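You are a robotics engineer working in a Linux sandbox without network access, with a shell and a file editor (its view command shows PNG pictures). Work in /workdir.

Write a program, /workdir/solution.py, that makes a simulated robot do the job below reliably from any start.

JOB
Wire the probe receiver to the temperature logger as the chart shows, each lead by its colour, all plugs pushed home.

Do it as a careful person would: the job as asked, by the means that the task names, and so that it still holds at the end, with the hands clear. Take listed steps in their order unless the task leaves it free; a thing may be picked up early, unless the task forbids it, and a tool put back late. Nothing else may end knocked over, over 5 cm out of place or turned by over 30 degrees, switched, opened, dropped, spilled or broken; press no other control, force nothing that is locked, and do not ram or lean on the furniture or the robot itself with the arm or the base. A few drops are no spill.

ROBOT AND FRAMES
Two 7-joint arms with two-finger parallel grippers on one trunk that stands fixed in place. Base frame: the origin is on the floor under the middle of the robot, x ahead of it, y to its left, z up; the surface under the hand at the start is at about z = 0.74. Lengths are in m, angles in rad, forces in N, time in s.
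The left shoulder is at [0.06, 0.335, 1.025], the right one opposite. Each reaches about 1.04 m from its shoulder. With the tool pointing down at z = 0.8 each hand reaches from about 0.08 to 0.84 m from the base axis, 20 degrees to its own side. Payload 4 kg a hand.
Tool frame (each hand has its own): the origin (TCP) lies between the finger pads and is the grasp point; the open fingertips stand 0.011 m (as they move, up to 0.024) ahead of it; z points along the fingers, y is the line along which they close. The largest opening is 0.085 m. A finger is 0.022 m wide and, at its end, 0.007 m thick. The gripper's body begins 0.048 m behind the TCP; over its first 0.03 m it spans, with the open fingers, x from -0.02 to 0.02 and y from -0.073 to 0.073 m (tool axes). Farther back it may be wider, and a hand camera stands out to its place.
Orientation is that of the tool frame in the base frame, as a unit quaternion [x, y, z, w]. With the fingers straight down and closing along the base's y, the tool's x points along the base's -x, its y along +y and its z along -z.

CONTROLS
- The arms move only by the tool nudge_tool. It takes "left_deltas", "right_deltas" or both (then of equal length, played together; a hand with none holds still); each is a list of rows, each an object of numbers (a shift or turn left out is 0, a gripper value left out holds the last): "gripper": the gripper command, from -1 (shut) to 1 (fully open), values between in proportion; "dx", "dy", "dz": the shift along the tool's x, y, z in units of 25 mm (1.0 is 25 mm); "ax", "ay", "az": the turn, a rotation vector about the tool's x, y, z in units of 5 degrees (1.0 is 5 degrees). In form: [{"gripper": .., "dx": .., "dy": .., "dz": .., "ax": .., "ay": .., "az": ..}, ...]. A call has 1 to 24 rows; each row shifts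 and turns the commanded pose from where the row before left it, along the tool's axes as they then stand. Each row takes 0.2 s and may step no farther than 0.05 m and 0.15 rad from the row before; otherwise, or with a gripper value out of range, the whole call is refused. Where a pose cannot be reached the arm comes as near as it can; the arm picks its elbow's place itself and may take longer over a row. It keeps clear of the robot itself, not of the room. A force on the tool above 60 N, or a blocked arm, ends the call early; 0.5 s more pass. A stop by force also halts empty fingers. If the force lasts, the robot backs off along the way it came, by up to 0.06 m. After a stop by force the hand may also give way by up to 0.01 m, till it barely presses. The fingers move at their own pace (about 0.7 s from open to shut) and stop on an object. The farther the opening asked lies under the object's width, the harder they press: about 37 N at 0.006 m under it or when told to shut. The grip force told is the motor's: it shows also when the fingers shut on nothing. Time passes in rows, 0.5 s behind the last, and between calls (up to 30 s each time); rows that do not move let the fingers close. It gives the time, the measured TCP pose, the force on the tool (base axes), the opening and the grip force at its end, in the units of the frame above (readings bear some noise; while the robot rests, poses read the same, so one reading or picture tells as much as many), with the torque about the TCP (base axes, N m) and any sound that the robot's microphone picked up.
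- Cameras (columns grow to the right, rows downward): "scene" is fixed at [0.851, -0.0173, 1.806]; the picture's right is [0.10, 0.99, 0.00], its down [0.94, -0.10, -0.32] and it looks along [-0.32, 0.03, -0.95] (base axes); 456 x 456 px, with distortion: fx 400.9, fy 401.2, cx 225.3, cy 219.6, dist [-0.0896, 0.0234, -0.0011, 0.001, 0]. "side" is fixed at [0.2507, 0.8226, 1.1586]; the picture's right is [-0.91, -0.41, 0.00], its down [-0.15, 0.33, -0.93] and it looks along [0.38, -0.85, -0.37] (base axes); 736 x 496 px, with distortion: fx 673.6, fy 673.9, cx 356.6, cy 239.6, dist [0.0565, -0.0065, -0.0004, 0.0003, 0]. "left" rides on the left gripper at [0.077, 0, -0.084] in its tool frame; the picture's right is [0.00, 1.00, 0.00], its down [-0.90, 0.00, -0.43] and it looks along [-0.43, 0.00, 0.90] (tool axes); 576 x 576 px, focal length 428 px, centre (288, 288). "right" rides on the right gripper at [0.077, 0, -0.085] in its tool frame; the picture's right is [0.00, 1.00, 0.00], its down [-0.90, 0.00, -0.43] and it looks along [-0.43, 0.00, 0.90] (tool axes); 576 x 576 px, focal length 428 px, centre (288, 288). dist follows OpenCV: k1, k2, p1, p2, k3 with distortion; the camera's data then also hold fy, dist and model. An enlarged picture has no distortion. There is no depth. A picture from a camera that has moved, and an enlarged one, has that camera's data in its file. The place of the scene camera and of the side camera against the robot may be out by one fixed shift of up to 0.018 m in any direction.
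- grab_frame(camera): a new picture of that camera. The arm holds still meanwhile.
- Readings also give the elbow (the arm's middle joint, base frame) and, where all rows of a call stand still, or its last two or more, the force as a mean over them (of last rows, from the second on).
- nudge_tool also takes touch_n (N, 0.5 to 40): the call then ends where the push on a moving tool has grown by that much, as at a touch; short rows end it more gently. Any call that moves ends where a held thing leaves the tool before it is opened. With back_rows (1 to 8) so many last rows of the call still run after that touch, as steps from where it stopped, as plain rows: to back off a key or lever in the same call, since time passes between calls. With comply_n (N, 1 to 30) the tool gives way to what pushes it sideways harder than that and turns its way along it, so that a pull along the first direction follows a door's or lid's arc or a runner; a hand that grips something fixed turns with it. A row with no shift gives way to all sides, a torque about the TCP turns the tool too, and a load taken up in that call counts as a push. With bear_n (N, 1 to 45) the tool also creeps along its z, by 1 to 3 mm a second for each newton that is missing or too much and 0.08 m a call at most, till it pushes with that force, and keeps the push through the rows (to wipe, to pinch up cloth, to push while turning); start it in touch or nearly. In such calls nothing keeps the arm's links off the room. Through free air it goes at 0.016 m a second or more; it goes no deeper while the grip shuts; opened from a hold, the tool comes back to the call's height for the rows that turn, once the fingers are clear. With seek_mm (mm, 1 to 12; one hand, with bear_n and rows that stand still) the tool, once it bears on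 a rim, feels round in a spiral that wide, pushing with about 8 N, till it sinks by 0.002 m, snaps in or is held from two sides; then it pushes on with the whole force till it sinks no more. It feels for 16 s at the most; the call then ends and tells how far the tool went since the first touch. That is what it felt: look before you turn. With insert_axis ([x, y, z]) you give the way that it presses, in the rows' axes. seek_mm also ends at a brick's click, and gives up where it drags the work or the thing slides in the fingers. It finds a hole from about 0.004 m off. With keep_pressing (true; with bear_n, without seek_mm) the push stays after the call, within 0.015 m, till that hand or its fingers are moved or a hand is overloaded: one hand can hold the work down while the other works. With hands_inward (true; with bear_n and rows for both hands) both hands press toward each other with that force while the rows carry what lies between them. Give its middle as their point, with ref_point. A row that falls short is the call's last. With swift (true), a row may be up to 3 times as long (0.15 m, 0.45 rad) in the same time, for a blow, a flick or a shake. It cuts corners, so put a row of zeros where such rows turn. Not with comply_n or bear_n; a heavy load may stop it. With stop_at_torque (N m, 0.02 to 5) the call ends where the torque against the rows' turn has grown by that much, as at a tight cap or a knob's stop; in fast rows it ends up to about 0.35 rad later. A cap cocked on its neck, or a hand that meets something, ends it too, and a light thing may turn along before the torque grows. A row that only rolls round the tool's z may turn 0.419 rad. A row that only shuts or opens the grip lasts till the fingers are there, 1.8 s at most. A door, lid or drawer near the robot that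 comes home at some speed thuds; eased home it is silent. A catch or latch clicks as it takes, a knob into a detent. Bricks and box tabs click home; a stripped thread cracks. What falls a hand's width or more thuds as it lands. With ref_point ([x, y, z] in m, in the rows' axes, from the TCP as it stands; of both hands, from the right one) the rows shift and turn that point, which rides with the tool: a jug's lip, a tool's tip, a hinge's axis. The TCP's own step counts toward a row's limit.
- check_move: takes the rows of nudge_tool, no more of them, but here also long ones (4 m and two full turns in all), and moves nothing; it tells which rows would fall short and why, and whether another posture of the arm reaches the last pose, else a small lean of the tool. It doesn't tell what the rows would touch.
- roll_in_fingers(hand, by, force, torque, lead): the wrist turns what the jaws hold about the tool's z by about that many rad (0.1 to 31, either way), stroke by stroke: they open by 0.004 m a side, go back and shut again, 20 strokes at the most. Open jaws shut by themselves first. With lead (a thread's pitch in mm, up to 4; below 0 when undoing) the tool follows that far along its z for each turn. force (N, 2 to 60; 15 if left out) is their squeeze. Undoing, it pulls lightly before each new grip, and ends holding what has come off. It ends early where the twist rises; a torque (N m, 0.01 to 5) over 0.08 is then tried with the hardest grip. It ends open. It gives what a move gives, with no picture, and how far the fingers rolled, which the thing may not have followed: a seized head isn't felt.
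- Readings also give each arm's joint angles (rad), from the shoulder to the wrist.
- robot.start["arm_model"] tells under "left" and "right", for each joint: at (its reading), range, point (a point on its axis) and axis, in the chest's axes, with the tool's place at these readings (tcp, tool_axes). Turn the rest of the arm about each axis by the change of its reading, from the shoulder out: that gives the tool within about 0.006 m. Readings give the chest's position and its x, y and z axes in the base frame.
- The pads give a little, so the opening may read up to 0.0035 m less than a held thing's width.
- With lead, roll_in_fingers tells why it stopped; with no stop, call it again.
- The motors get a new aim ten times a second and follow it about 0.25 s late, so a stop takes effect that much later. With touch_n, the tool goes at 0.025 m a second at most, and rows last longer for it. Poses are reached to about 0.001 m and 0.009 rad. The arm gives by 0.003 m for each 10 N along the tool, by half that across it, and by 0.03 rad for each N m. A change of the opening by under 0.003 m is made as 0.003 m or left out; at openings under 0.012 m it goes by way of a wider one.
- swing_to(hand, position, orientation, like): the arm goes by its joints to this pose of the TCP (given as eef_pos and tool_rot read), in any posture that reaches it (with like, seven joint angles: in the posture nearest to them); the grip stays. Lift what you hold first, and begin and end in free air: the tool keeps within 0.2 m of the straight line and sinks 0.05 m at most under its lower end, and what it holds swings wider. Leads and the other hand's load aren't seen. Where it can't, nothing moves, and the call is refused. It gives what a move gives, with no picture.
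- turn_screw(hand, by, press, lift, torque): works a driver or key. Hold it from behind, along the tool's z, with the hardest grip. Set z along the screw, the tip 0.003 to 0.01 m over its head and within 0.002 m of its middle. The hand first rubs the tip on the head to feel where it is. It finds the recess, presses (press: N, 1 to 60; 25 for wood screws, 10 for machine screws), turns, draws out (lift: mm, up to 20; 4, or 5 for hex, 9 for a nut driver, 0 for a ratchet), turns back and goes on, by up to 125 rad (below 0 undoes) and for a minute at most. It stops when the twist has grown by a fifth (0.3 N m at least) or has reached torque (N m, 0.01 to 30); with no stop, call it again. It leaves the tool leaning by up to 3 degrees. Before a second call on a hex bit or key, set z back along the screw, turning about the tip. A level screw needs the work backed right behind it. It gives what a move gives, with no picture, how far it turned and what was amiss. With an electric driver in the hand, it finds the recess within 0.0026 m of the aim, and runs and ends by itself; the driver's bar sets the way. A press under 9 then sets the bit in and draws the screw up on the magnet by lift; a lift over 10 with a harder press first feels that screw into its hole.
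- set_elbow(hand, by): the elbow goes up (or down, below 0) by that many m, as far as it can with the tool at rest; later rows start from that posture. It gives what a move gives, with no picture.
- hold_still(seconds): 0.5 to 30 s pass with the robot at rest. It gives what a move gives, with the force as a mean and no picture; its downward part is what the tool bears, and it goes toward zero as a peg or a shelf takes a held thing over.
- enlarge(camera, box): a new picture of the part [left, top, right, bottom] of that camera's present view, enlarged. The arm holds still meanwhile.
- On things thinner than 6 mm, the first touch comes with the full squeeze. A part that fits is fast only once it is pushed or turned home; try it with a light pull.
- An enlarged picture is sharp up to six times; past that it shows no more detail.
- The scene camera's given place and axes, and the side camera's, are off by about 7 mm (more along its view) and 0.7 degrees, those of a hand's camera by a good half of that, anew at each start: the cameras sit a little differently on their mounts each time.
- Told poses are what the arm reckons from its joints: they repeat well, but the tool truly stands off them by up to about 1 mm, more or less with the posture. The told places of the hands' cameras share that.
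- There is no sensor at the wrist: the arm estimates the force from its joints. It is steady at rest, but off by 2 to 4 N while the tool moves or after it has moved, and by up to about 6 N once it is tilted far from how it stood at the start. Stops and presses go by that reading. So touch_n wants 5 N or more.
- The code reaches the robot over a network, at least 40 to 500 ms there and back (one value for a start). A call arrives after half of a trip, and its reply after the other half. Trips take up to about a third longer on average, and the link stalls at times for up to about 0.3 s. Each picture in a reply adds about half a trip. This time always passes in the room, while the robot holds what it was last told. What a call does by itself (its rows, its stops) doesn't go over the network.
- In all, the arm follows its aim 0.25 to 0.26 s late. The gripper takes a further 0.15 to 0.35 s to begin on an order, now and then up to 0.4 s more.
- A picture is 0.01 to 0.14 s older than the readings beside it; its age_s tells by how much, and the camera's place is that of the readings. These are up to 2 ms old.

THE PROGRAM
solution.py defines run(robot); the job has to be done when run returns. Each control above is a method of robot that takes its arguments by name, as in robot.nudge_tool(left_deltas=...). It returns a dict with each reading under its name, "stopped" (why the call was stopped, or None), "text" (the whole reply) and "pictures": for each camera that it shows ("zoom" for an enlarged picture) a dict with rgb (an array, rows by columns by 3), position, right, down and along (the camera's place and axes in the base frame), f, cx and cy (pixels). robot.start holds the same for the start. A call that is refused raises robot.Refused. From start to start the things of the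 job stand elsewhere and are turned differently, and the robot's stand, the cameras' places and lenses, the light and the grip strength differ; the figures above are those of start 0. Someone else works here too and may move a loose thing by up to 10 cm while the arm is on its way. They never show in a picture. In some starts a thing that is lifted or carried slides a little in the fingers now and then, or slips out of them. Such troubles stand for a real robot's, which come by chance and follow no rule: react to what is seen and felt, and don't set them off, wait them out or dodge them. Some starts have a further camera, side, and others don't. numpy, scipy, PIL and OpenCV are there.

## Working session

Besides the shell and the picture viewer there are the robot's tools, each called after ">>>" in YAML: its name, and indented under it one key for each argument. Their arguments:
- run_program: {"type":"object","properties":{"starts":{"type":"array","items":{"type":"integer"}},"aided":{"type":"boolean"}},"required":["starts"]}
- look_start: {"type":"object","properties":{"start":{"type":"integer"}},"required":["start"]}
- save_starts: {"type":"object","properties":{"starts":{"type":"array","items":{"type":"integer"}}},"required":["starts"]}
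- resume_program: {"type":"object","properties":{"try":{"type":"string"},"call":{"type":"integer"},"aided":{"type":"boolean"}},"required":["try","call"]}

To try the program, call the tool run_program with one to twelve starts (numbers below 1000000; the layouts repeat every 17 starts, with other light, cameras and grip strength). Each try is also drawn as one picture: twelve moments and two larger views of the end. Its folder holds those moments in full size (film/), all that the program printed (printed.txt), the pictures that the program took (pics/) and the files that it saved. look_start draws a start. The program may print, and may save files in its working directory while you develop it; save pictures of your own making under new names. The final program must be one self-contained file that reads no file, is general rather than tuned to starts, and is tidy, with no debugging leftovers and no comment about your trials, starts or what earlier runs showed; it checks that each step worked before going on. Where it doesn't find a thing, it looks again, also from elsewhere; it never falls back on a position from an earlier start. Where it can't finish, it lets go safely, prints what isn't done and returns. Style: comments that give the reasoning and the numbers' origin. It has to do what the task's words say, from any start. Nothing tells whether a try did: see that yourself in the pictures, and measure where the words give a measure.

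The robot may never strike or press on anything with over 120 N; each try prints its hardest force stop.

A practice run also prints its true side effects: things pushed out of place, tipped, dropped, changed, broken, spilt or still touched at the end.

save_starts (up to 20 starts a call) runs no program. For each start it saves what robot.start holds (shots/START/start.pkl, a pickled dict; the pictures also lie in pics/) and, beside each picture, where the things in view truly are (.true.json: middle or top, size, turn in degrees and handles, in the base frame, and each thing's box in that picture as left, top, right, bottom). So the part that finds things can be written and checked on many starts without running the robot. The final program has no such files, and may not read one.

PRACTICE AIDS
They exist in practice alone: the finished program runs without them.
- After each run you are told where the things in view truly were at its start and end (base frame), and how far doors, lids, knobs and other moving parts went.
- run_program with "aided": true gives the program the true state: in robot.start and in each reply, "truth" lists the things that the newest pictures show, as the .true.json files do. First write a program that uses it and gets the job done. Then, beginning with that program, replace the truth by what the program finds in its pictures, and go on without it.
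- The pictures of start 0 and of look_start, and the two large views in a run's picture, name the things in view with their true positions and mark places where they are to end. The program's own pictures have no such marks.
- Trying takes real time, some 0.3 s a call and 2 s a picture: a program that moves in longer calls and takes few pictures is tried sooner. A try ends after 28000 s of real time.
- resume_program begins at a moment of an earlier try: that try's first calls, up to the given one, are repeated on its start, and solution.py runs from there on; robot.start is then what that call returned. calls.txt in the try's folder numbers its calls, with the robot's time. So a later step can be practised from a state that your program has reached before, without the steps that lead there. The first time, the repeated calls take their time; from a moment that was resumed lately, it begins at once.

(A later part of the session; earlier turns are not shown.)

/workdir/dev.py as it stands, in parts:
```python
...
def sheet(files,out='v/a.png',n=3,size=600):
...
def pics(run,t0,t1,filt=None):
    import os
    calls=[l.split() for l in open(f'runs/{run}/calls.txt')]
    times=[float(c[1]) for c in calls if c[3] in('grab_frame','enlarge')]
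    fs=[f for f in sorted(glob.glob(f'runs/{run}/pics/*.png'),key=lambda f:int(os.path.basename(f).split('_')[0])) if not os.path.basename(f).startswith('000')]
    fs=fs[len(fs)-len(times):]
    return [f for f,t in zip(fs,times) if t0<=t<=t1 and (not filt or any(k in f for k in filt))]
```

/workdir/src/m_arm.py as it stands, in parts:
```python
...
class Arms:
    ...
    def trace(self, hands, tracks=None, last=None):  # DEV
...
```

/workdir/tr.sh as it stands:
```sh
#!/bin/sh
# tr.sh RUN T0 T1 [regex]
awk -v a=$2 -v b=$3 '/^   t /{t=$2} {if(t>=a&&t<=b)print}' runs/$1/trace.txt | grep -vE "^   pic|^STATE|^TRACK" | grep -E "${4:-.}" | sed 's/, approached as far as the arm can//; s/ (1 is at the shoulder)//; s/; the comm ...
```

```bash
cd /workdir && cp final_047.py solution.py && W=400 ./fs.sh 048_start652919 048_start399658 048_start19 048_start26 048_start21; grep -n "covered [a-z]" runs/048_start{652919,399658}/trace.txt | cut -c1-200
```

```text
## 048_start652919 2097.5 | Not done: the blue plug is not seen home in the receiver. Not done: the blue plug is not seen home in the logger. 
 green@50 Pts
 yellow@168 Pts
 white@294 Pts
 blue@421 Ptpt(unseen@507)t(unseen@541)t(unseen@574)lP(gone@616)Pt(unseen@674)t(unseen@707)t(unseen@745)lP(miss@795)Pt(miss@876)tp(row 1 steps farther than a row@930)*tp
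 purple@1008 Ptpts
 orange@1160 Pts
 red@1305 Pts
 blue@1426 Pts(hole@1522)pts(hole@1648)s(slid@1679)pts(slid@1750)pts(hole@1833)pts(slid@1904)pt(unseen@1946)t(unseen@1980)t(unseen@2014)
## 048_start399658 1087.1 | All leads are wired as the chart shows. 
 green@48 Pts
 yellow@166 Pts
 white@291 Pts
 blue@426 P(gone@446)Ptpts
 purple@623 Ptpts
 orange@775 Ptpts
 red@937 Pts
## 048_start19 1323.2 | All leads are wired as the chart shows. 
 green@51 Ptpt(unseen@135)t(unseen@168)t(unseen@201)lPts
 yellow@355 Pts
 white@564 Pts
 blue@689 Pts
 purple@939 Pts
 orange@1054 Pts
 red@1176 Pts
## 048_start26 1176.2 | All leads are wired as the chart shows. 
 green@47 Pts
 yellow@155 Pts
 white@350 Pts
 blue@468 P(<lambda>:stop@521)tpts
 purple@717 Pts
 orange@828 Ptptpts
 red@1000 Ptpts
## 048_start21 1108.2 | Not done: the orange lead is caught on the left hand, and only these are plugged in: green, yellow, white, blue, purple, orange. 
 green@54 Pts
 yellow@182 Pts
 white@428 Pts
 blue@583 Pts
 purple@825 Pts
 orange@964 Pts
runs/048_start399658/trace.txt:521:LYING 1.12 left along room 0.094 covered orange purple [0.7125 0.2898 0.747 ] [ 0.9718 -0.233  -0.0366] tilt 87.9 roll 60 score 0.84 None
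runs/048_start399658/trace.txt:522:LYING 1.42 left cross room 0.064 covered orange purple [0.7125 0.2898 0.747 ] [ 0.9718 -0.233  -0.0366] tilt 87.9 roll 60 score 0.84 None
```

```bash
cd /workdir && python - <<'E'
from dev import *
fs=pics('048_start652919',421,580)
print([f.split('/')[-1] for f in fs])
sheet(fs[:24],n=6,size=320)
E
W=170 ./tr.sh 048_start652919 421 510 "LYING|CLOSE|HELD|GUESS|HANG|STEP|TROUBLE|NOTE|yaw"
```

```text
['257_scene.png', '259_left.png', '260_right.png', '262_zoom.png', '267_zoom.png', '270_scene.png', '277_zoom.png', '278_zoom.png', '281_zoom.png', '286_zoom.png', '297_zoom.png', '298_left.png', '299_right.png', '300_scene.png', '312_zoom.png', '313_left.png', '314_right.png', '315_scene.png', '327_zoom.png', '328_left.png', '329_right.png', '330_scene.png']
STEP 421.4 pick ()
LYING 0.34 right along room 0.012 covered None blue [ 0.7748 -0.3009  0.747 ] [ 0.983  -0.1811 -0.0311] tilt 88.2 roll 26 score 0.93 None
LYING 0.54 right cross room 0.012 covered None blue [ 0.7748 -0.3009  0.747 ] [ 0.983  -0.1811 -0.0311] tilt 88.2 roll 26 score 0.93 None
LYING 0.78 right cross room 0.008 covered None blue [ 0.4825 -0.2482  0.7469] [-0.982   0.1795 -0.0586] tilt 86.6 roll 56 score 0.95 None
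CLOSE blue [ 0.7733 -0.3011  0.7496] [ 0.9543 -0.116  -0.2753] tilt 74.0 roll 75 score 0.62 None
HELD right in tool [-0.8 -0.4 27.1] tip [22.1 -0.6 43.3] angle 54.7 clear 6.2 score 0.94 width 0.014 False
STEP 440.9 take_hanging ('left',)
GUESS blue [0.419  0.0205 0.7914] [-0.1327 -0.0692 -0.9887] tilt 8.6 roll 60 score 0.98 None
HANG blue [0.4185 0.0235 0.7931] [-0.1263 -0.0811 -0.9887] tilt 8.6 roll 57 score 0.96 None
   yaw 60 askew 9.957532694825414 toward -7.665179062828472
HELD left in tool [ 4.4  0.6 15.7] tip [22.3  0.4 37.2] angle 39.8 clear 3.4 score 0.93 width 0.014 True
STEP 476.8 put_down ('right',)
STEP 486.8 take_hanging ('right',)
TROUBLE 507.4 take_hanging the hanging plug is not to be seen
```

View /workdir/v/a.png

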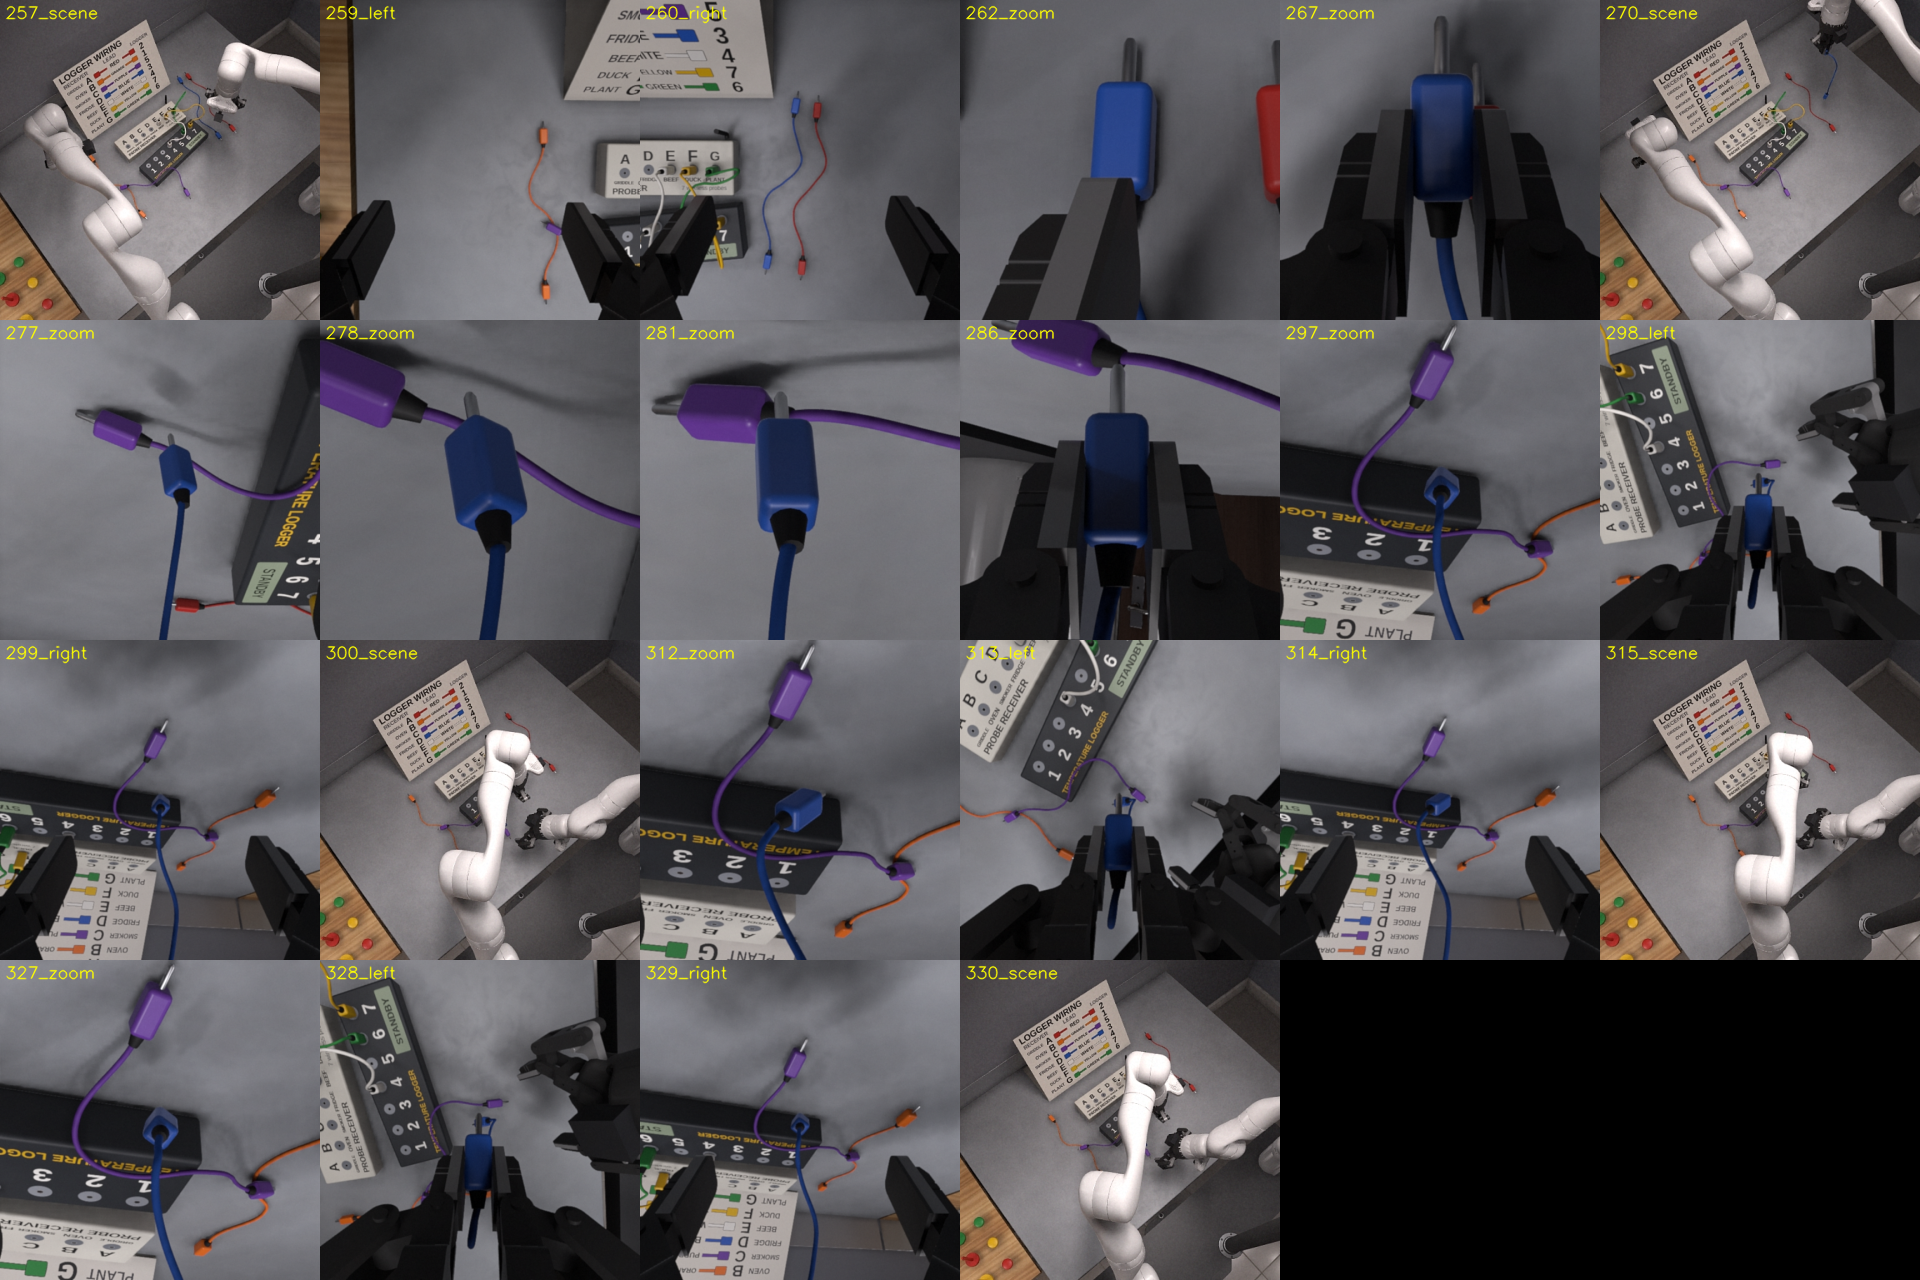

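```bash
cd /workdir && python - <<'E'
from dev import *
fs=pics('048_start19',51,300)
fs=[f for f in fs if 'zoom' in f or 'right' in f]
print([f.split('/')[-1] for f in fs])
sheet(fs[:24],n=8,size=240)
E
W=170 ./tr.sh 048_start19 51 300 "LYING|CLOSE|HELD|GUESS|HANG|STEP|TROUBLE|NOTE|yaw"; W=150 ./tr.sh 048_start652919 428 490 "^   t .* right|STEP|berth|way out"
```

```text
['034_right.png', '037_zoom.png', '043_zoom.png', '056_zoom.png', '057_zoom.png', '060_zoom.png', '066_zoom.png', '080_zoom.png', '082_right.png', '097_zoom.png', '099_right.png', '113_zoom.png', '115_right.png', '133_right.png', '136_zoom.png', '141_zoom.png', '152_zoom.png', '153_zoom.png', '155_zoom.png', '160_zoom.png', '165_zoom.png']
STEP 51.8 pick ()
LYING 0.00 right along room 0.044 covered None green [ 0.7468 -0.3196  0.7472] [ 0.9945  0.0966 -0.041 ] tilt 87.6 roll 46 score 0.97 None
LYING 0.30 right cross room 0.101 covered None green [ 0.4514 -0.3486  0.747 ] [-0.9926 -0.0983 -0.0715] tilt 85.9 roll 55 score 0.97 None
LYING 0.30 right cross room 0.026 covered None green [ 0.7468 -0.3196  0.7472] [ 0.9945  0.0966 -0.041 ] tilt 87.6 roll 46 score 0.97 None
CLOSE green [ 0.7465 -0.3191  0.7468] [ 0.9947  0.1    -0.0256] tilt 88.5 roll 21 score 0.93 None
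HELD right in tool [-5.9 -0.2 29.2] tip [15.2 -0.  47.6] angle 48.9 clear 4.7 score 0.81 width 0.014 False
STEP 69.3 take_hanging ('left',)
GUESS green [0.4137 0.0263 0.801 ] [-0.1268 -0.0979 -0.9871] tilt 9.2 roll 64 score 0.99 None
HANG green [0.4152 0.0291 0.8021] [-0.114  -0.1128 -0.987 ] tilt 9.2 roll 64 score 0.98 None
   yaw 66 askew 6.547995781390785 toward -8.596689913499103
HELD left in tool [ 4.  -0.7 17.7] tip [22.  -0.4 39.1] angle 40.0 clear 4.7 score 0.94 width 0.014 True
STEP 104.6 put_down ('right',)
STEP 114.8 take_hanging ('right',)
TROUBLE 135.3 take_hanging the hanging plug is not to be seen
STEP 148.5 take_hanging ('right',)
TROUBLE 168.2 take_hanging the hanging plug is not to be seen
STEP 181.1 take_hanging ('right',)
TROUBLE 201.1 take_hanging the hanging plug is not to be seen
STEP 215.0 lay_down ('left',)
STEP 230.8 pick ()
LYING 0.00 left along room 0.038 covered None green [ 0.4048 -0.1393  0.747 ] [ 0.1607 -0.9855 -0.0548] tilt 86.9 roll 53 score 0.97 None
LYING 0.30 right cross room 0.053 covered None green [ 0.4048 -0.1393  0.747 ] [ 0.1607 -0.9855 -0.0548] tilt 86.9 roll 53 score 0.97 None
LYING 0.31 left cross room 0.053 covered None green [0.399  0.1108 0.7518] [-0.9481  0.1243 -0.2926] tilt 73.0 roll 0 score 0.90 None
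CLOSE green [ 0.4106 -0.1425  0.7514] [-0.0954 -0.8906 -0.4447] tilt 63.6 roll 16 score 0.91 None
HELD left in tool [ 3.7 -2.6 19.9] tip [21.6 -1.9 41.4] angle 39.8 clear 6.1 score 0.83 width 0.014 True
STEP 251.4 take_hanging ('right',)
GUESS green [0.413  0.0261 0.8011] [ 0.4907  0.3016 -0.8175] tilt 35.2 roll 70 score 0.51 None
HANG green [0.4021 0.0208 0.8084] [ 0.61    0.2649 -0.7468] tilt 41.7 roll 84 score 0.81 None
   yaw 166 askew 14.814049213098667 toward -31.85938986283489
HELD right in tool [ 1.1 -0.7 19.8] tip [16.1 -0.6 43.5] angle 32.4 clear 5.2 score 0.99 width 0.0143 True
STEP 288.4 set_in ()
   t 432.3 right [ 0.7129 -0.3265  0.841 ] [ 0.5 -1.   0.2] F [-0.9, 0.6, -2.1] w 0.04 q [ 0.36  0.78  0.37  1.92 -0.06 -0.32 -0.31]
   t 435.4 right [ 0.7602 -0.2993  0.7879] [-0.   0.2 -0.7] F [0.5, -2.9, 0.4] w 0.0241 q [ 0.18  0.9   0.15  1.53  0.06  0.15 -0.3 ]
   t 437.1 right [ 0.7602 -0.2995  0.7689] [-0.   0.   0.3] F [-0.6, 0.3, -0.1] w 0.0241 q [ 0.18  0.94  0.15  1.53  0.06  0.11 -0.3 ]
   t 438.7 right [ 0.7603 -0.2994  0.7693]  F [0.7, 1.8, -0.6] w 0.014 q [ 0.18  0.94  0.16  1.53  0.06  0.12 -0.3 ]
   way out [0. 0. 0.]
   t 440.9 right [ 0.7579 -0.3268  0.819 ] [-0.9  0.2  0.4] F [1.0, 1.0, 0.4] w 0.014 q [ 0.11  0.84  0.11  1.55  0.08  0.18 -0.25]
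STEP 440.9 take_hanging ('left',)
   t 445.5 right [ 0.5901 -0.308   1.1474] [1.1 0.3 0.3] F [0.2, 1.5, -0.3] w 0.014 q [ 0.04  0.54  0.    0.8  -0.    1.78 -0.16]
   t 451.5 right [ 0.4266 -0.1252  1.146 ] [-0.4 -0.5 -1.1] F [-0.1, 0.4, -0.2] w 0.014 q [ 0.15  0.3  -0.53  1.23  0.15  1.66  1.49]
   t 454.3 right [0.3804 0.0661 1.1479] [-0.5  0.3  0.8] F [-1.0, 0.6, -1.0] w 0.014 q [ 0.65  0.55 -0.54  0.86  0.28  1.8   1.07]
   t 455.8 right [0.3796 0.0655 1.0863] [-1.3 -0.3 -0.8] F [0.0, -0.7, -2.1] w 0.014 q [ 0.61  0.53 -0.55  1.09  0.27  1.59  1.05]
   t 465.8 right [0.3812 0.0655 1.0619] [ 0.3 -0.3 -0.9] F [-1.4, -0.4, -1.4] w 0.014 q [ 0.6   0.54 -0.54  1.15  0.27  1.52  1.05]
   t 468.6 right [0.3806 0.0662 1.0856] [-0.3  0.4  0.5] F [-0.9, 0.1, -1.2] w 0.014 q [ 0.61  0.54 -0.54  1.08  0.27  1.59  1.05]
STEP 476.8 put_down ('right',)
   t 481.9 right [ 0.4082 -0.1094  0.7839] [-1.8  0.6 -0.1] F [0.5, 0.8, -0.9] w 0.014 q [ 0.3   0.68 -0.37  1.95  0.41  0.59  1.18]
   t 483.2 right [ 0.4081 -0.1094  0.7843]  F [0.4, 0.9, -0.1] w 0.0349 q [ 0.3   0.68 -0.37  1.95  0.41  0.59  1.18]
   t 486.8 right [ 0.4409 -0.1999  0.98  ] [0.9 0.1 0. ] F [-0.1, 1.5, -0.6] w 0.0349 q [-0.07  0.28 -0.63  1.84  0.36  1.01  1.97]
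STEP 486.8 take_hanging ('right',)
```

View /workdir/v/a.png

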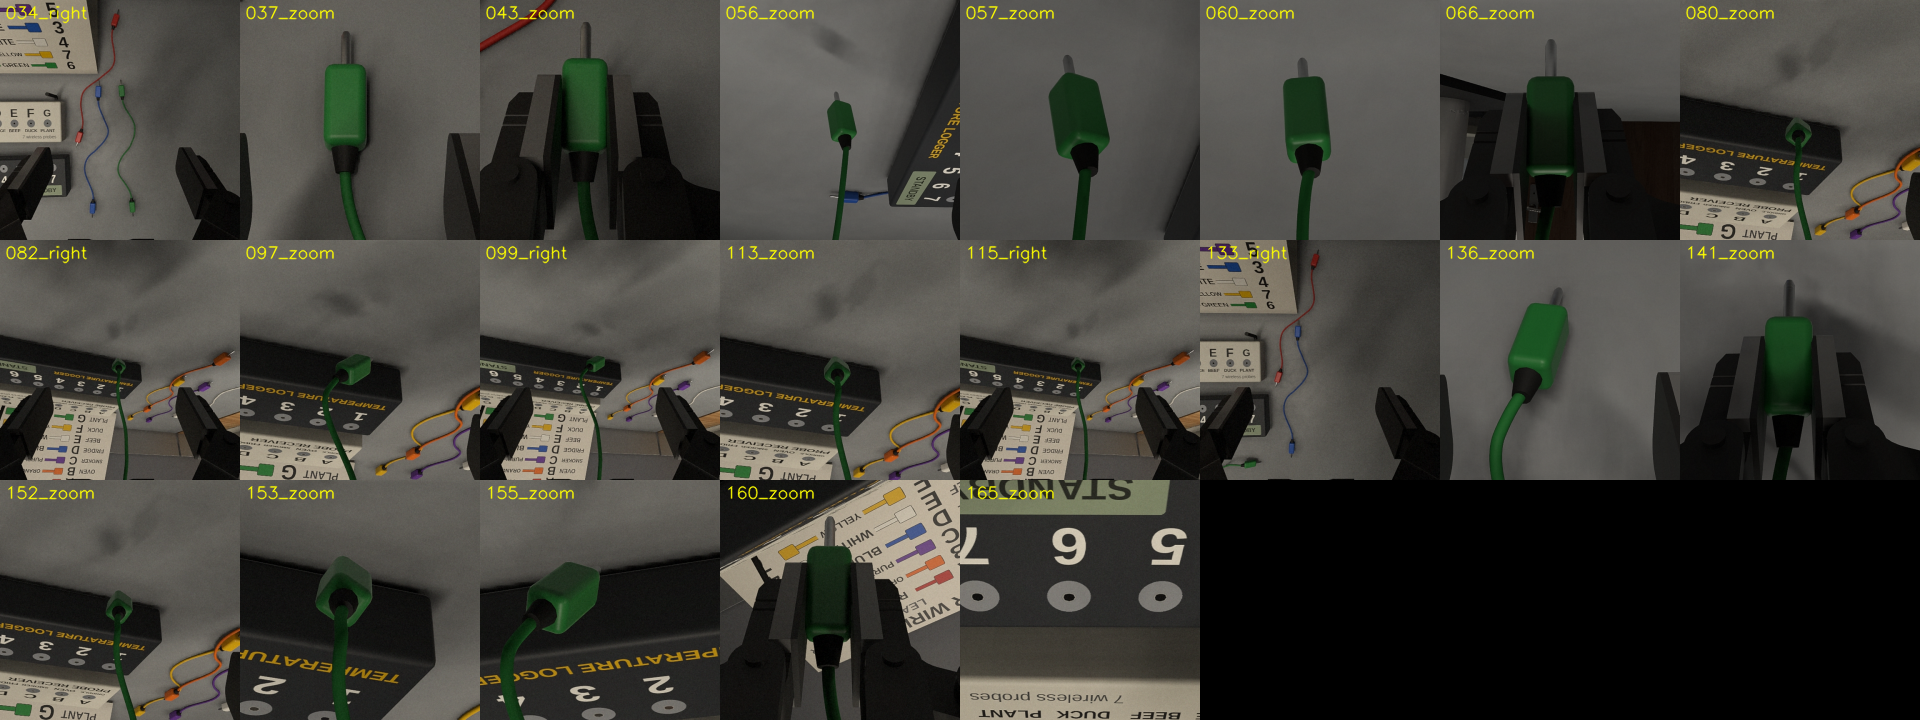

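```bash
cd /workdir && cat > t42.py <<'E'
import glob,re,numpy as np,collections
rows=[];tilts=collections.defaultdict(list)
for f in sorted(glob.glob('runs/0[34]*/trace.txt')):
    L=open(f).read().split('\n');seq=None;n=0
    for l in L+['===== end 0']:
        p=l.split()
        if not p: continue
        if p[0]=='=====':
            if seq: rows.append((f.split('/')[1],colour,seq))
            seq=[];colour=p[1]
        if seq is None: continue
        if p[0]=='STEP': seq.append({'pick':'P','take_hanging':'t'+('L' if 'left' in l else 'R'),'put_down':'p','lay_down':'l','set_in':'s'}[p[2]])
        if p[0]=='HELD' and seq and seq[-1]=='P': seq.append('A+' if p[-1]=='True' else 'A-(%s)'%re.search(r'angle (\S+) clear (\S+)',l).expand(r'\1,\2'))
        if p[0]=='HANG': seq.append('%.0f°'%float(re.search(r'tilt (\S+)',l)[1]))
        if p[0]=='TROUBLE': seq.append('!'+' '.join(p[3:])[-14:].replace(' ','_'))
        if p[0]=='FAULT': seq.append('<F>')
print(len(rows),collections.Counter(r[2][1][:2] for r in rows if len(r[2])>1))
for r in rows:
    s=' '.join(r[2])
    if 'A-' in s or 'to_be_seen' in s or 'hang_free' in s: print(r[0],r[1],s[:200])
t=[float(r[2][5][:-1]) for r in rows if len(r[2])>5 and r[2][1][0]=='t' and r[2][3]=='p' and r[2][5].endswith('°')]
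print('after crosswise',len(t),np.percentile(t,[5,50,90,100]))
E
python t42.py
```

```text
148 Counter({'A+': 104, 'tR': 19, 'tL': 15, '!v': 4, 'A-': 4, '!s': 1, '!o': 1})
033_start32 yellow P A-(42.4,5.9) tR 10° p tL 57° !_not_hang_free tL 55° s !in_the_fingers p tL 6° s
041_start17 blue P A-(57.3,7.1) tL 8° p tR 44° s
048_start19 green P A-(48.9,4.7) tL 9° p tR !not_to_be_seen tR !not_to_be_seen tR !not_to_be_seen l P A+ tR 42° s
048_start652919 blue P A-(54.7,6.2) tL 9° p tR !not_to_be_seen tR !not_to_be_seen tR !not_to_be_seen l P !o_longer_there P tR !not_to_be_seen tR !not_to_be_seen tR !not_to_be_seen l P !issed_the_plug P tR 35° !issed_the_p
048_start652919 blue P A+ tL 27° s !_find_its_hole p tL 13° s !_find_its_hole s !in_the_fingers p tL 17° s !in_the_fingers p tL 18° s !_find_its_hole p tL 18° s !in_the_fingers p tR !not_to_be_seen tR !not_to_be_seen tR !
after crosswise 34 [15.65 19.   23.   27.  ]
```

```bash
cd /workdir && python - <<'E'
from dev import *
fs=pics('048_start652919',580,1008)
fs=[f for f in fs if 'zoom' in f or 'scene' in f]
print(len(fs))
sheet(fs[:40],n=8,size=240)
E
W=150 ./tr.sh 048_start652919 580 1008 "LYING|CLOSE|HELD|GUESS|HANG|STEP|TROUBLE|NOTE|yaw" | sed 's/covered None//'
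```

```text
30
STEP 588.2 lay_down ('left',)
STEP 604.3 pick ()
LYING 0.23 left along room 0.017  blue [ 0.4235 -0.1383  0.7471] [-0.3177 -0.9482 -0.0055] tilt 89.7 roll 79 score 0.96 None
LYING 0.38 right cross room 0.036  blue [ 0.4235 -0.1383  0.7471] [-0.3177 -0.9482 -0.0055] tilt 89.7 roll 79 score 0.96 None
LYING 0.41 left cross room 0.043  blue [0.3988 0.1049 0.7469] [-0.9972 -0.0278 -0.0694] tilt 86.0 roll 30 score 0.85 None
CLOSE blue [ 0.42   -0.1386  0.747 ] [-0.3623 -0.9321  0.0015] tilt 90.1 roll 64 score 0.15 None
TROUBLE 616.8 pick the plug is no longer there
STEP 630.7 pick ()
LYING 0.40 left cross room 0.048  blue [0.4006 0.1041 0.7496] [-0.9425  0.2593 -0.2108] tilt 77.8 roll 77 score 0.85 None
LYING 0.52 left along room 0.015  blue [ 0.4233 -0.1385  0.7471] [-0.2968 -0.9549  0.012 ] tilt 90.7 roll 54 score 0.96 None
LYING 0.63 right cross room 0.036  blue [ 0.4233 -0.1385  0.7471] [-0.2968 -0.9549  0.012 ] tilt 90.7 roll 54 score 0.96 None
CLOSE blue [0.3993 0.1037 0.7474] [-0.988   0.1533 -0.0204] tilt 88.8 roll 76 score 0.67 None
STEP 647.1 take_hanging ('right',)
TROUBLE 674.0 take_hanging the hanging plug is not to be seen
STEP 687.4 take_hanging ('right',)
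TROUBLE 707.7 take_hanging the hanging plug is not to be seen
STEP 723.7 take_hanging ('right',)
TROUBLE 745.3 take_hanging the hanging plug is not to be seen
STEP 759.0 lay_down ('left',)
STEP 778.5 pick ()
LYING 0.57 right cross room 0.058  blue [ 0.4008 -0.1315  0.7473] [-0.4891  0.8649  0.1129] tilt 96.5 roll 83 score 0.93 None
CLOSE blue [ 0.4033 -0.1309  0.7479] [-0.3858  0.9142  0.1238] tilt 97.1 roll 7 score 0.63 None
TROUBLE 795.3 pick the fingers missed the plug
STEP 813.4 pick ()
LYING 0.69 left cross room 0.013  blue [0.4361 0.0553 0.7516] [-0.7635  0.379  -0.523 ] tilt 58.5 roll 74 score 0.86 None
LYING 0.72 left cross room 0.011  blue [0.4373 0.0521 0.7517] [-0.7838  0.4005 -0.4746] tilt 61.7 roll 72 score 0.89 None
LYING 0.83 right cross room 0.058  blue [ 0.4    -0.132   0.7473] [-0.5274  0.8408  0.1221] tilt 97.0 roll 89 score 0.95 None
LYING 0.84 right cross room 0.058  blue [ 0.4016 -0.1346  0.7472] [-0.5488  0.8359 -0.0037] tilt 89.8 roll 30 score 0.95 None
CLOSE blue [0.4381 0.0521 0.7528] [-0.7578  0.3823 -0.5288] tilt 58.1 roll 79 score 0.91 None
STEP 844.5 take_hanging ('right',)
GUESS blue [0.3881 0.0395 0.8135] [-0.5554 -0.0885 -0.8269] tilt 34.2 roll 41 score 0.93 None
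HANG blue [0.3882 0.0393 0.8133] [-0.5604 -0.095  -0.8227] tilt 34.6 roll 32 score 0.92 None
   yaw 208 askew 13.592930689086337 toward 32.64531201062612
TROUBLE 876.7 take_hanging the fingers missed the plug
STEP 889.7 take_hanging ('right',)
GUESS blue [0.3822 0.0204 0.8127] [-0.2779 -0.4392 -0.8543] tilt 31.3 roll 84 score 0.86 None
HANG blue [0.3827 0.0206 0.8125] [-0.3187 -0.4647 -0.8261] tilt 34.3 roll 77 score 0.86 None
   yaw 166 askew 8.30942379015546 toward 11.348061774806107
HELD right in tool [ 4.5  0.  17.6] tip [24.4  0.  37.4] angle 45.1 clear 4.9 score 0.90 width 0.014 True
STEP 918.5 put_down ('left',)
TROUBLE 930.9 put_down row 1 steps farther than a row can; nothing moved
   NOTE 939.2 ['heard: thud']
STEP 939.2 take_hanging ('left',)
GUESS blue [0.4114 0.0308 0.7834] [ 0.199   0.4012 -0.8941] tilt 26.6 roll 56 score 0.97 None
HANG blue [0.4105 0.0326 0.7846] [ 0.1962  0.3668 -0.9094] tilt 24.6 roll 58 score 0.96 None
   yaw 60 askew 9.057344951358413 toward 24.56898292994418
HELD left in tool [-10.9  -0.1  26.3] tip [10.8 -0.6 44. ] angle 50.9 clear -1.5 score 0.96 width 0.0144 False
STEP 967.6 put_down ('left',)
```

View /workdir/v/a.png

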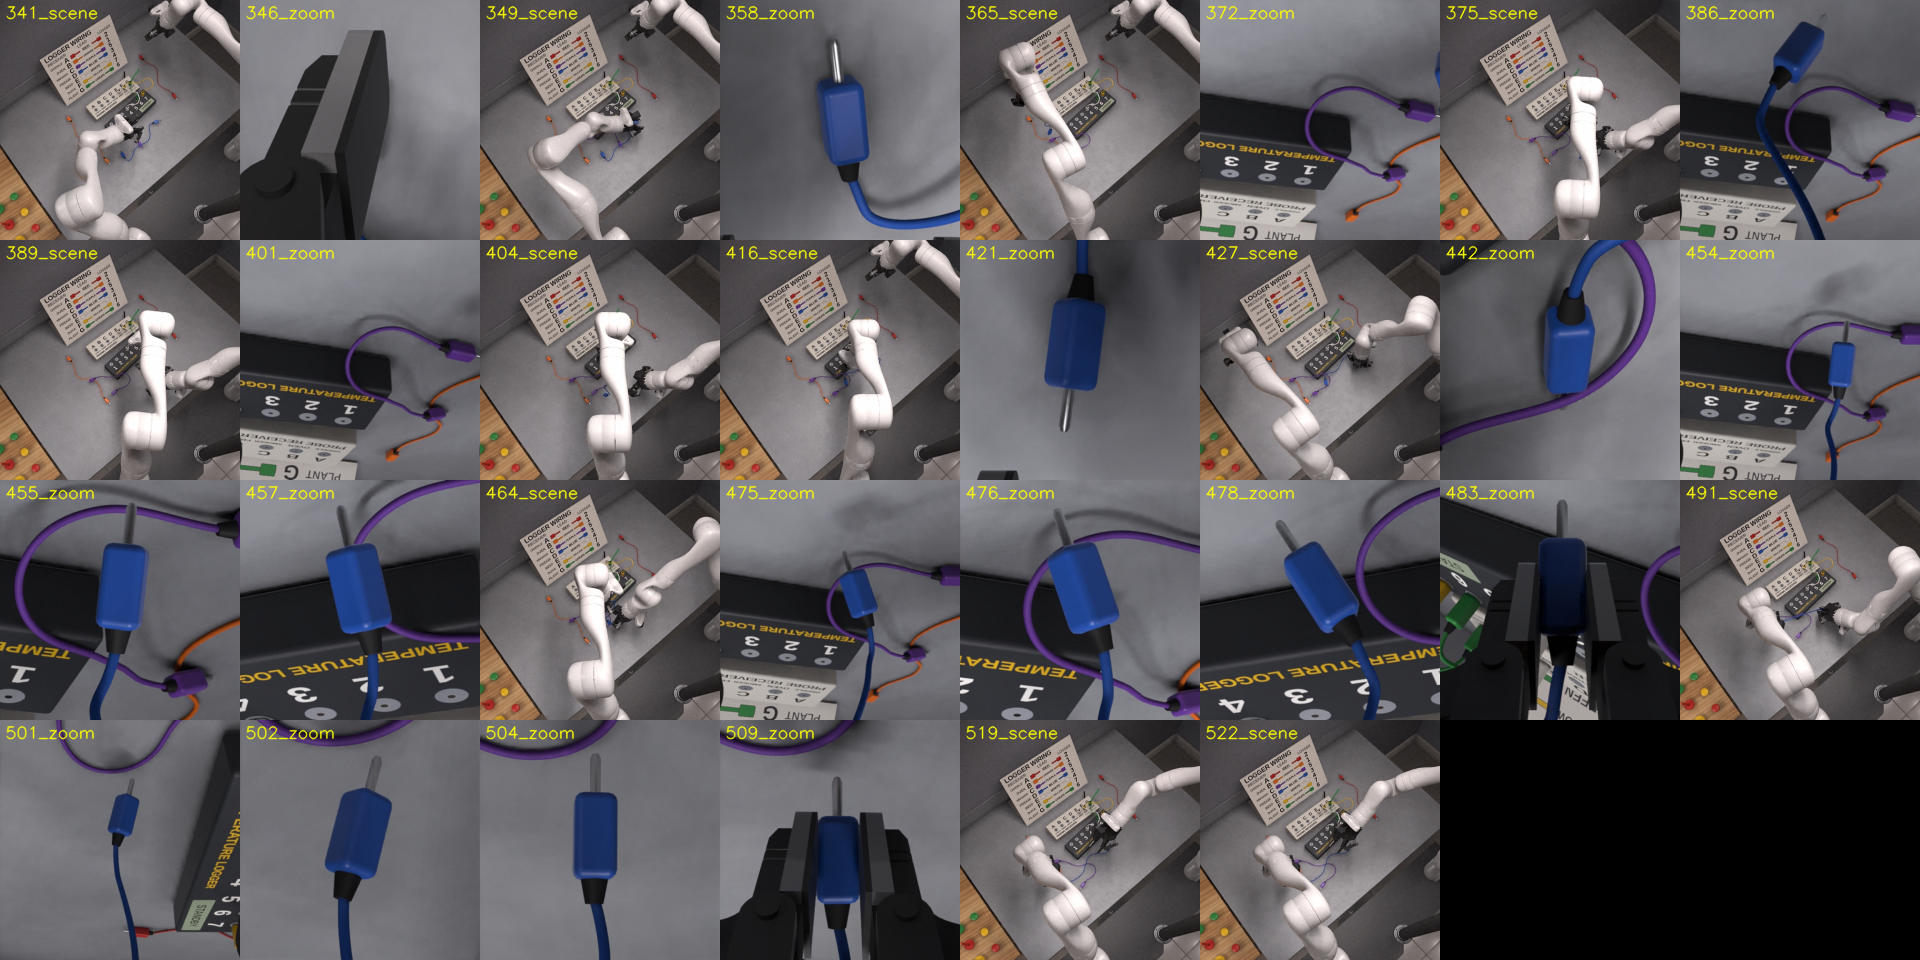

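```bash
cd /workdir && W=230 ./tr.sh 048_start652919 917 932 | head -20; W=170 ./tr.sh 048_start21 964 1110 "LYING|CLOSE|HELD|GUESS|HANG|STEP|TROUBLE|NOTE|yaw|LEAVE|SEATED" | sed 's/covered None//'; python - <<'E'
from dev import *
fs=pics('048_start21',1040,1110)
print([f.split('/')[-1] for f in fs])
sheet([f for f in fs][-12:],n=6,size=320)
E
```

```text
   t 918.5 right [0.3791 0.0308 0.827 ]  F [-1.1, 0.2, -1.2] w 0.014 q [ 0.99  1.02 -0.47  1.38  0.94  1.56  1.31]
HELD right in tool [ 4.5  0.  17.6] tip [24.4  0.  37.4] angle 45.1 clear 4.9 score 0.90 width 0.014 True
STEP 918.5 put_down ('left',)
   t 923.7 left [0.4097 0.1501 0.7856] [-0.3  0.1  0.1] F [0.5, -0.3, 3.0] w 0.014 q [ 0.23  0.58 -0.23  2.17  0.13  0.26  0.43]
   t 923.7 right [ 0.4095 -0.0406  0.8394] [-0.5 -0.6 -0.6] F [-2.4, -0.6, -1.0] w 0.014 q [ 0.78  0.63 -0.41  2.28  1.78  0.84  0.48]
   t 925.3 left [0.4097 0.1501 0.7859]  F [0.2, -0.2, 3.0] w 0.0349 q [ 0.23  0.58 -0.23  2.17  0.13  0.26  0.43]
   t 930.9 left [0.4311 0.2235 0.9748] [ -6.8 -14.4  -5.2] F [-5.7, -24.9, -12.0] w 0.0367 q [ 0.11  0.34 -0.09  1.7  -0.09  1.22 -0.85]
TROUBLE 930.9 put_down row 1 steps farther than a row can; nothing moved
STEP 964.6 pick ()
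LYING 0.00 right along room 0.048  orange [0.4016 0.1659 0.747 ] [-0.4588  0.8885 -0.0043] tilt 89.8 roll 41 score 0.94 None
LYING 0.00 left along room 0.051  orange [ 0.4572 -0.1289  0.747 ] [ 0.2294 -0.9733  0.008 ] tilt 90.5 roll 3 score 0.94 None
LYING 0.30 left cross room 0.077  orange [0.4016 0.1659 0.747 ] [-0.4588  0.8885 -0.0043] tilt 89.8 roll 41 score 0.94 None
LYING 0.30 right cross room 0.058  orange [ 0.4572 -0.1289  0.747 ] [ 0.2294 -0.9733  0.008 ] tilt 90.5 roll 3 score 0.94 None
CLOSE orange [0.4028 0.1659 0.7466] [-0.4071  0.9131 -0.0223] tilt 88.7 roll 13 score 0.93 None
HELD right in tool [-2.9  0.  24.6] tip [14.6  0.  46.4] angle 38.7 clear 5.8 score 0.83 width 0.0139 True
STEP 988.3 take_hanging ('left',)
GUESS orange [0.4506 0.018  0.7943] [ 0.1479  0.3462 -0.9264] tilt 22.1 roll 86 score 0.95 None
HANG orange [0.4508 0.0158 0.7942] [ 0.149   0.3371 -0.9296] tilt 21.6 roll 88 score 0.93 None
   yaw 90 askew 6.402571302869124 toward 19.698503277739093
HELD left in tool [ 6.1  0.5 14.4] tip [27.4  0.6 32.6] angle 49.6 clear 4.0 score 0.94 width 0.0139 True
STEP 1026.3 set_in ()
HELD left in tool [ 6.4  0.4 14.6] tip [27.1  0.6 33.4] angle 47.8 clear 4.3 score 0.90 width 0.0139 True
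HELD right in tool [-2.8  1.  25.9] tip [15.8  1.  46.9] angle 41.6 clear 6.3 score 0.86 width 0.0139 True
SEATED left gap -0.1 score 0.96 [ 0.4 -0.7 13.9] True
   NOTE 1072.0 ["stopped in row 2 (left hand): the force on the tool changed by as much as was asked; the commanded pose now lies on the row's line, as far along as the t
LEAVE left orange 1072.0 [0.0031 0.0001 0.0011] [-1.  -0.9 -3.8] stopped in row 2 (left hand): the force on the tool changed by as much as was asked; the commanded pose n
   NOTE 1079.7 ["stopped in row 2 (left hand): the force on the tool changed by as much as was asked; the commanded pose now lies on the row's line, as far along as the t
LEAVE left orange 1079.7 [ 0.0035 -0.004   0.0019] [-3.7 -1.7 -1.5] stopped in row 2 (left hand): the force on the tool changed by as much as was asked; the commanded pos
HELD right in tool [-3.2  0.5 25.5] tip [15.6  1.1 46.2] angle 42.3 clear 5.5 score 0.59 width 0.0139 True
SEATED right gap 0.4 score 0.97 [ 0.1  0.1 14.4] True
LEAVE right orange 1106.3 [-0.0693 -0.0021  0.0411] [-2.5  1.3  1. ] None
['543_scene.png', '544_zoom.png', '545_zoom.png', '546_zoom.png', '547_zoom.png', '560_zoom.png', '562_scene.png', '565_scene.png', '567_scene.png', '570_zoom.png', '571_zoom.png', '581_zoom.png']
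```

View /workdir/v/a.png

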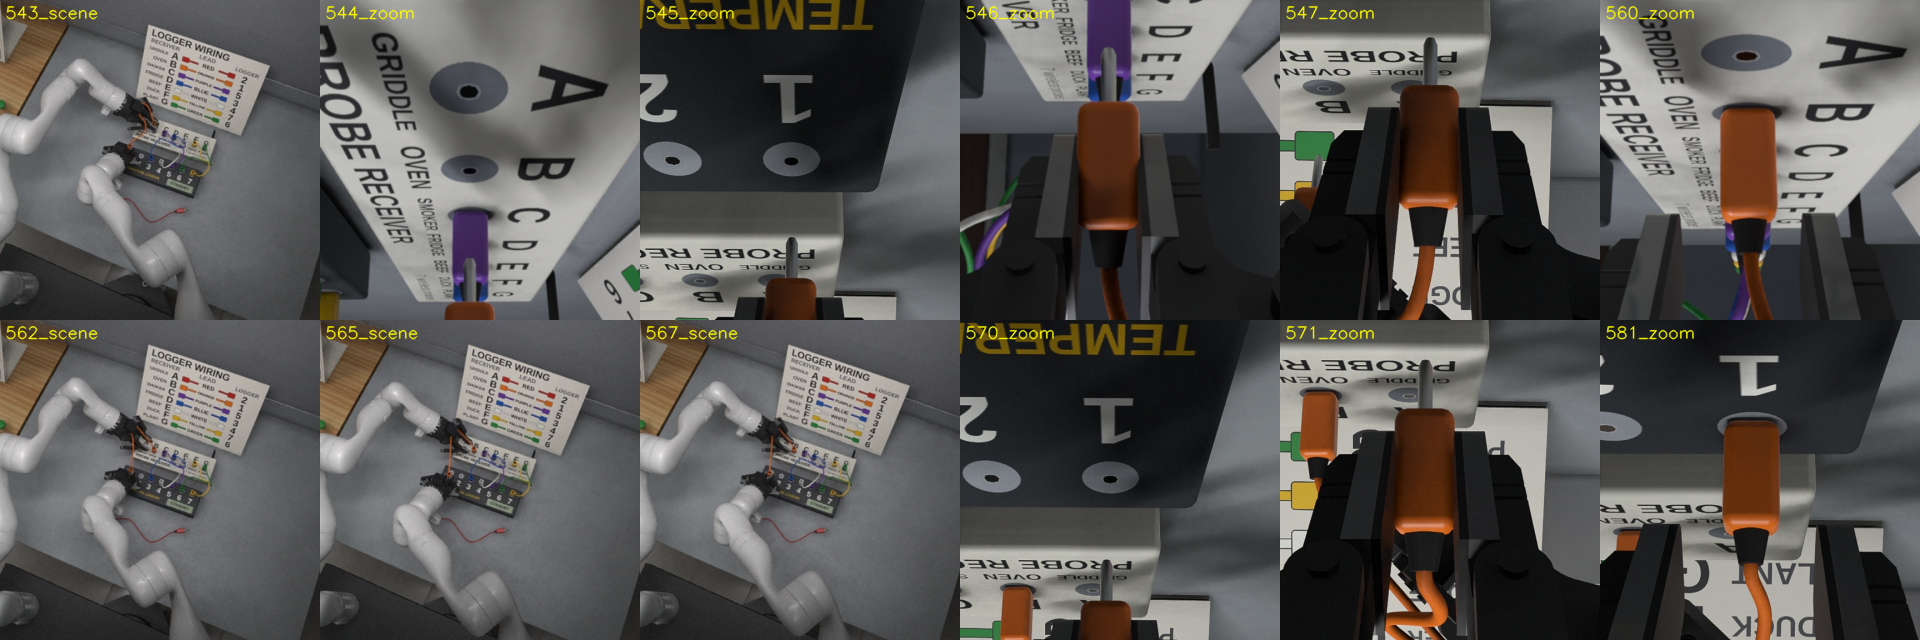

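View /workdir/runs/048_start21/film.png

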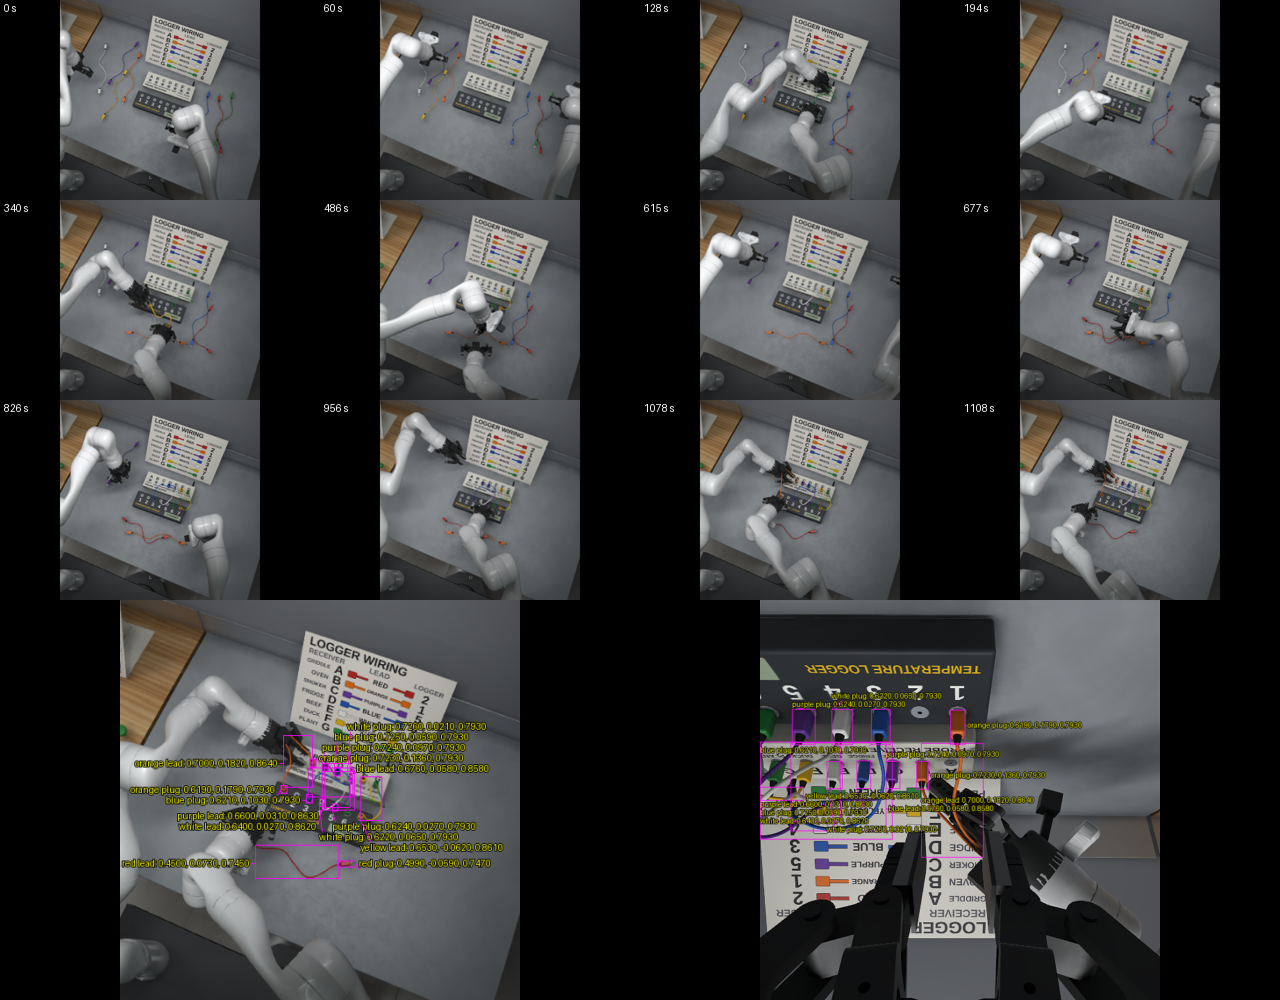

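```bash
cd /workdir && ls runs/048_start21/film | tail -8; python - <<'E'
from dev import *
r='runs/048_start21/pics/'
def crop(f,b,s): 
    im=cv2.imread(f)[b[1]:b[3],b[0]:b[2]];im=(255*(im/255)**0.6).astype(np.uint8);return cv2.resize(im,(s,s),interpolation=cv2.INTER_CUBIC)
ims=[crop(r+n+'_scene.png',(140,130,280,270),480) for n in('543','562','565')]
fs=sorted(glob.glob('runs/048_start21/film/*'))
print([(f.split('/')[-1],cv2.imread(f).shape) for f in fs[-4:] if f.endswith('png')])
cv2.imwrite('v/a.png',np.hstack(ims))
E
W=200 ./tr.sh 048_start21 1064 1082 "^   t |NOTE" | cut -c1-130
```

```text
04_340s.png
05_486s.png
06_615s.png
07_677s.png
08_826s.png
09_956s.png
10_1078s.png
11_1108s.png
[('08_826s.png', (400, 640, 3)), ('09_956s.png', (400, 640, 3)), ('10_1078s.png', (400, 640, 3)), ('11_1108s.png', (400, 640, 3))]
   t 1064.2 left [0.7222 0.141  0.8099] [-3.3  2.6 -3.6] F [-9.8, 5.3, 26.3] w 0.0139 q [-0.1   1.2  -0.1   0.93 -0.83  1.21 -1.13
   t 1067.9 left [0.722  0.1409 0.81  ]  F [0.6, 0.9, 0.2] w 0.0257 q [-0.1   1.19 -0.09  0.94 -0.83  1.2  -1.14]
   t 1069.6 left [0.7198 0.1695 0.8332] [-1.3 -1.3 -3.3] F [-0.3, -1.4, -2.7] w 0.0257 q [-0.14  1.15 -0.08  0.94 -0.81  1.25 -1.1
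   t 1072.0 left [0.7229 0.1696 0.8343] [-24.8 -72.  -39. ] F [-1.0, -0.9, -3.8] w 0.0257 q [-0.14  1.16 -0.08  0.91 -0.8   1.27 -
   NOTE 1072.0 ["stopped in row 2 (left hand): the force on the tool changed by as much as was asked; the commanded pose now lies 
   t 1073.7 left [0.7202 0.1706 0.8347] [0.4 1.1 1.5] F [0.2, 0.0, -1.8] w 0.0257 q [-0.14  1.14 -0.08  0.95 -0.81  1.24 -1.15]
   t 1077.4 right [0.5564 0.1568 0.9179] [ 5.6 -0.5  0.9] F [10.1, 4.6, -2.5] w 0.0139 q [ 0.91  0.8  -0.22  1.36  1.09  0.87  1.4
   t 1079.7 left [0.7188 0.1613 0.835 ] [-23.6 -75.9 -38.3] F [-3.7, -1.7, -1.5] w 0.0257 q [-0.12  1.12 -0.08  1.   -0.81  1.19 -
   NOTE 1079.7 ["stopped in row 2 (left hand): the force on the tool changed by as much as was asked; the commanded pose now lies 
   t 1081.3 left [0.7151 0.1655 0.8329] [-0.2  0.2 -0.2] F [-3.8, -2.1, -2.5] w 0.0257 q [-0.14  1.12 -0.09  1.   -0.82  1.2  -1.1
```

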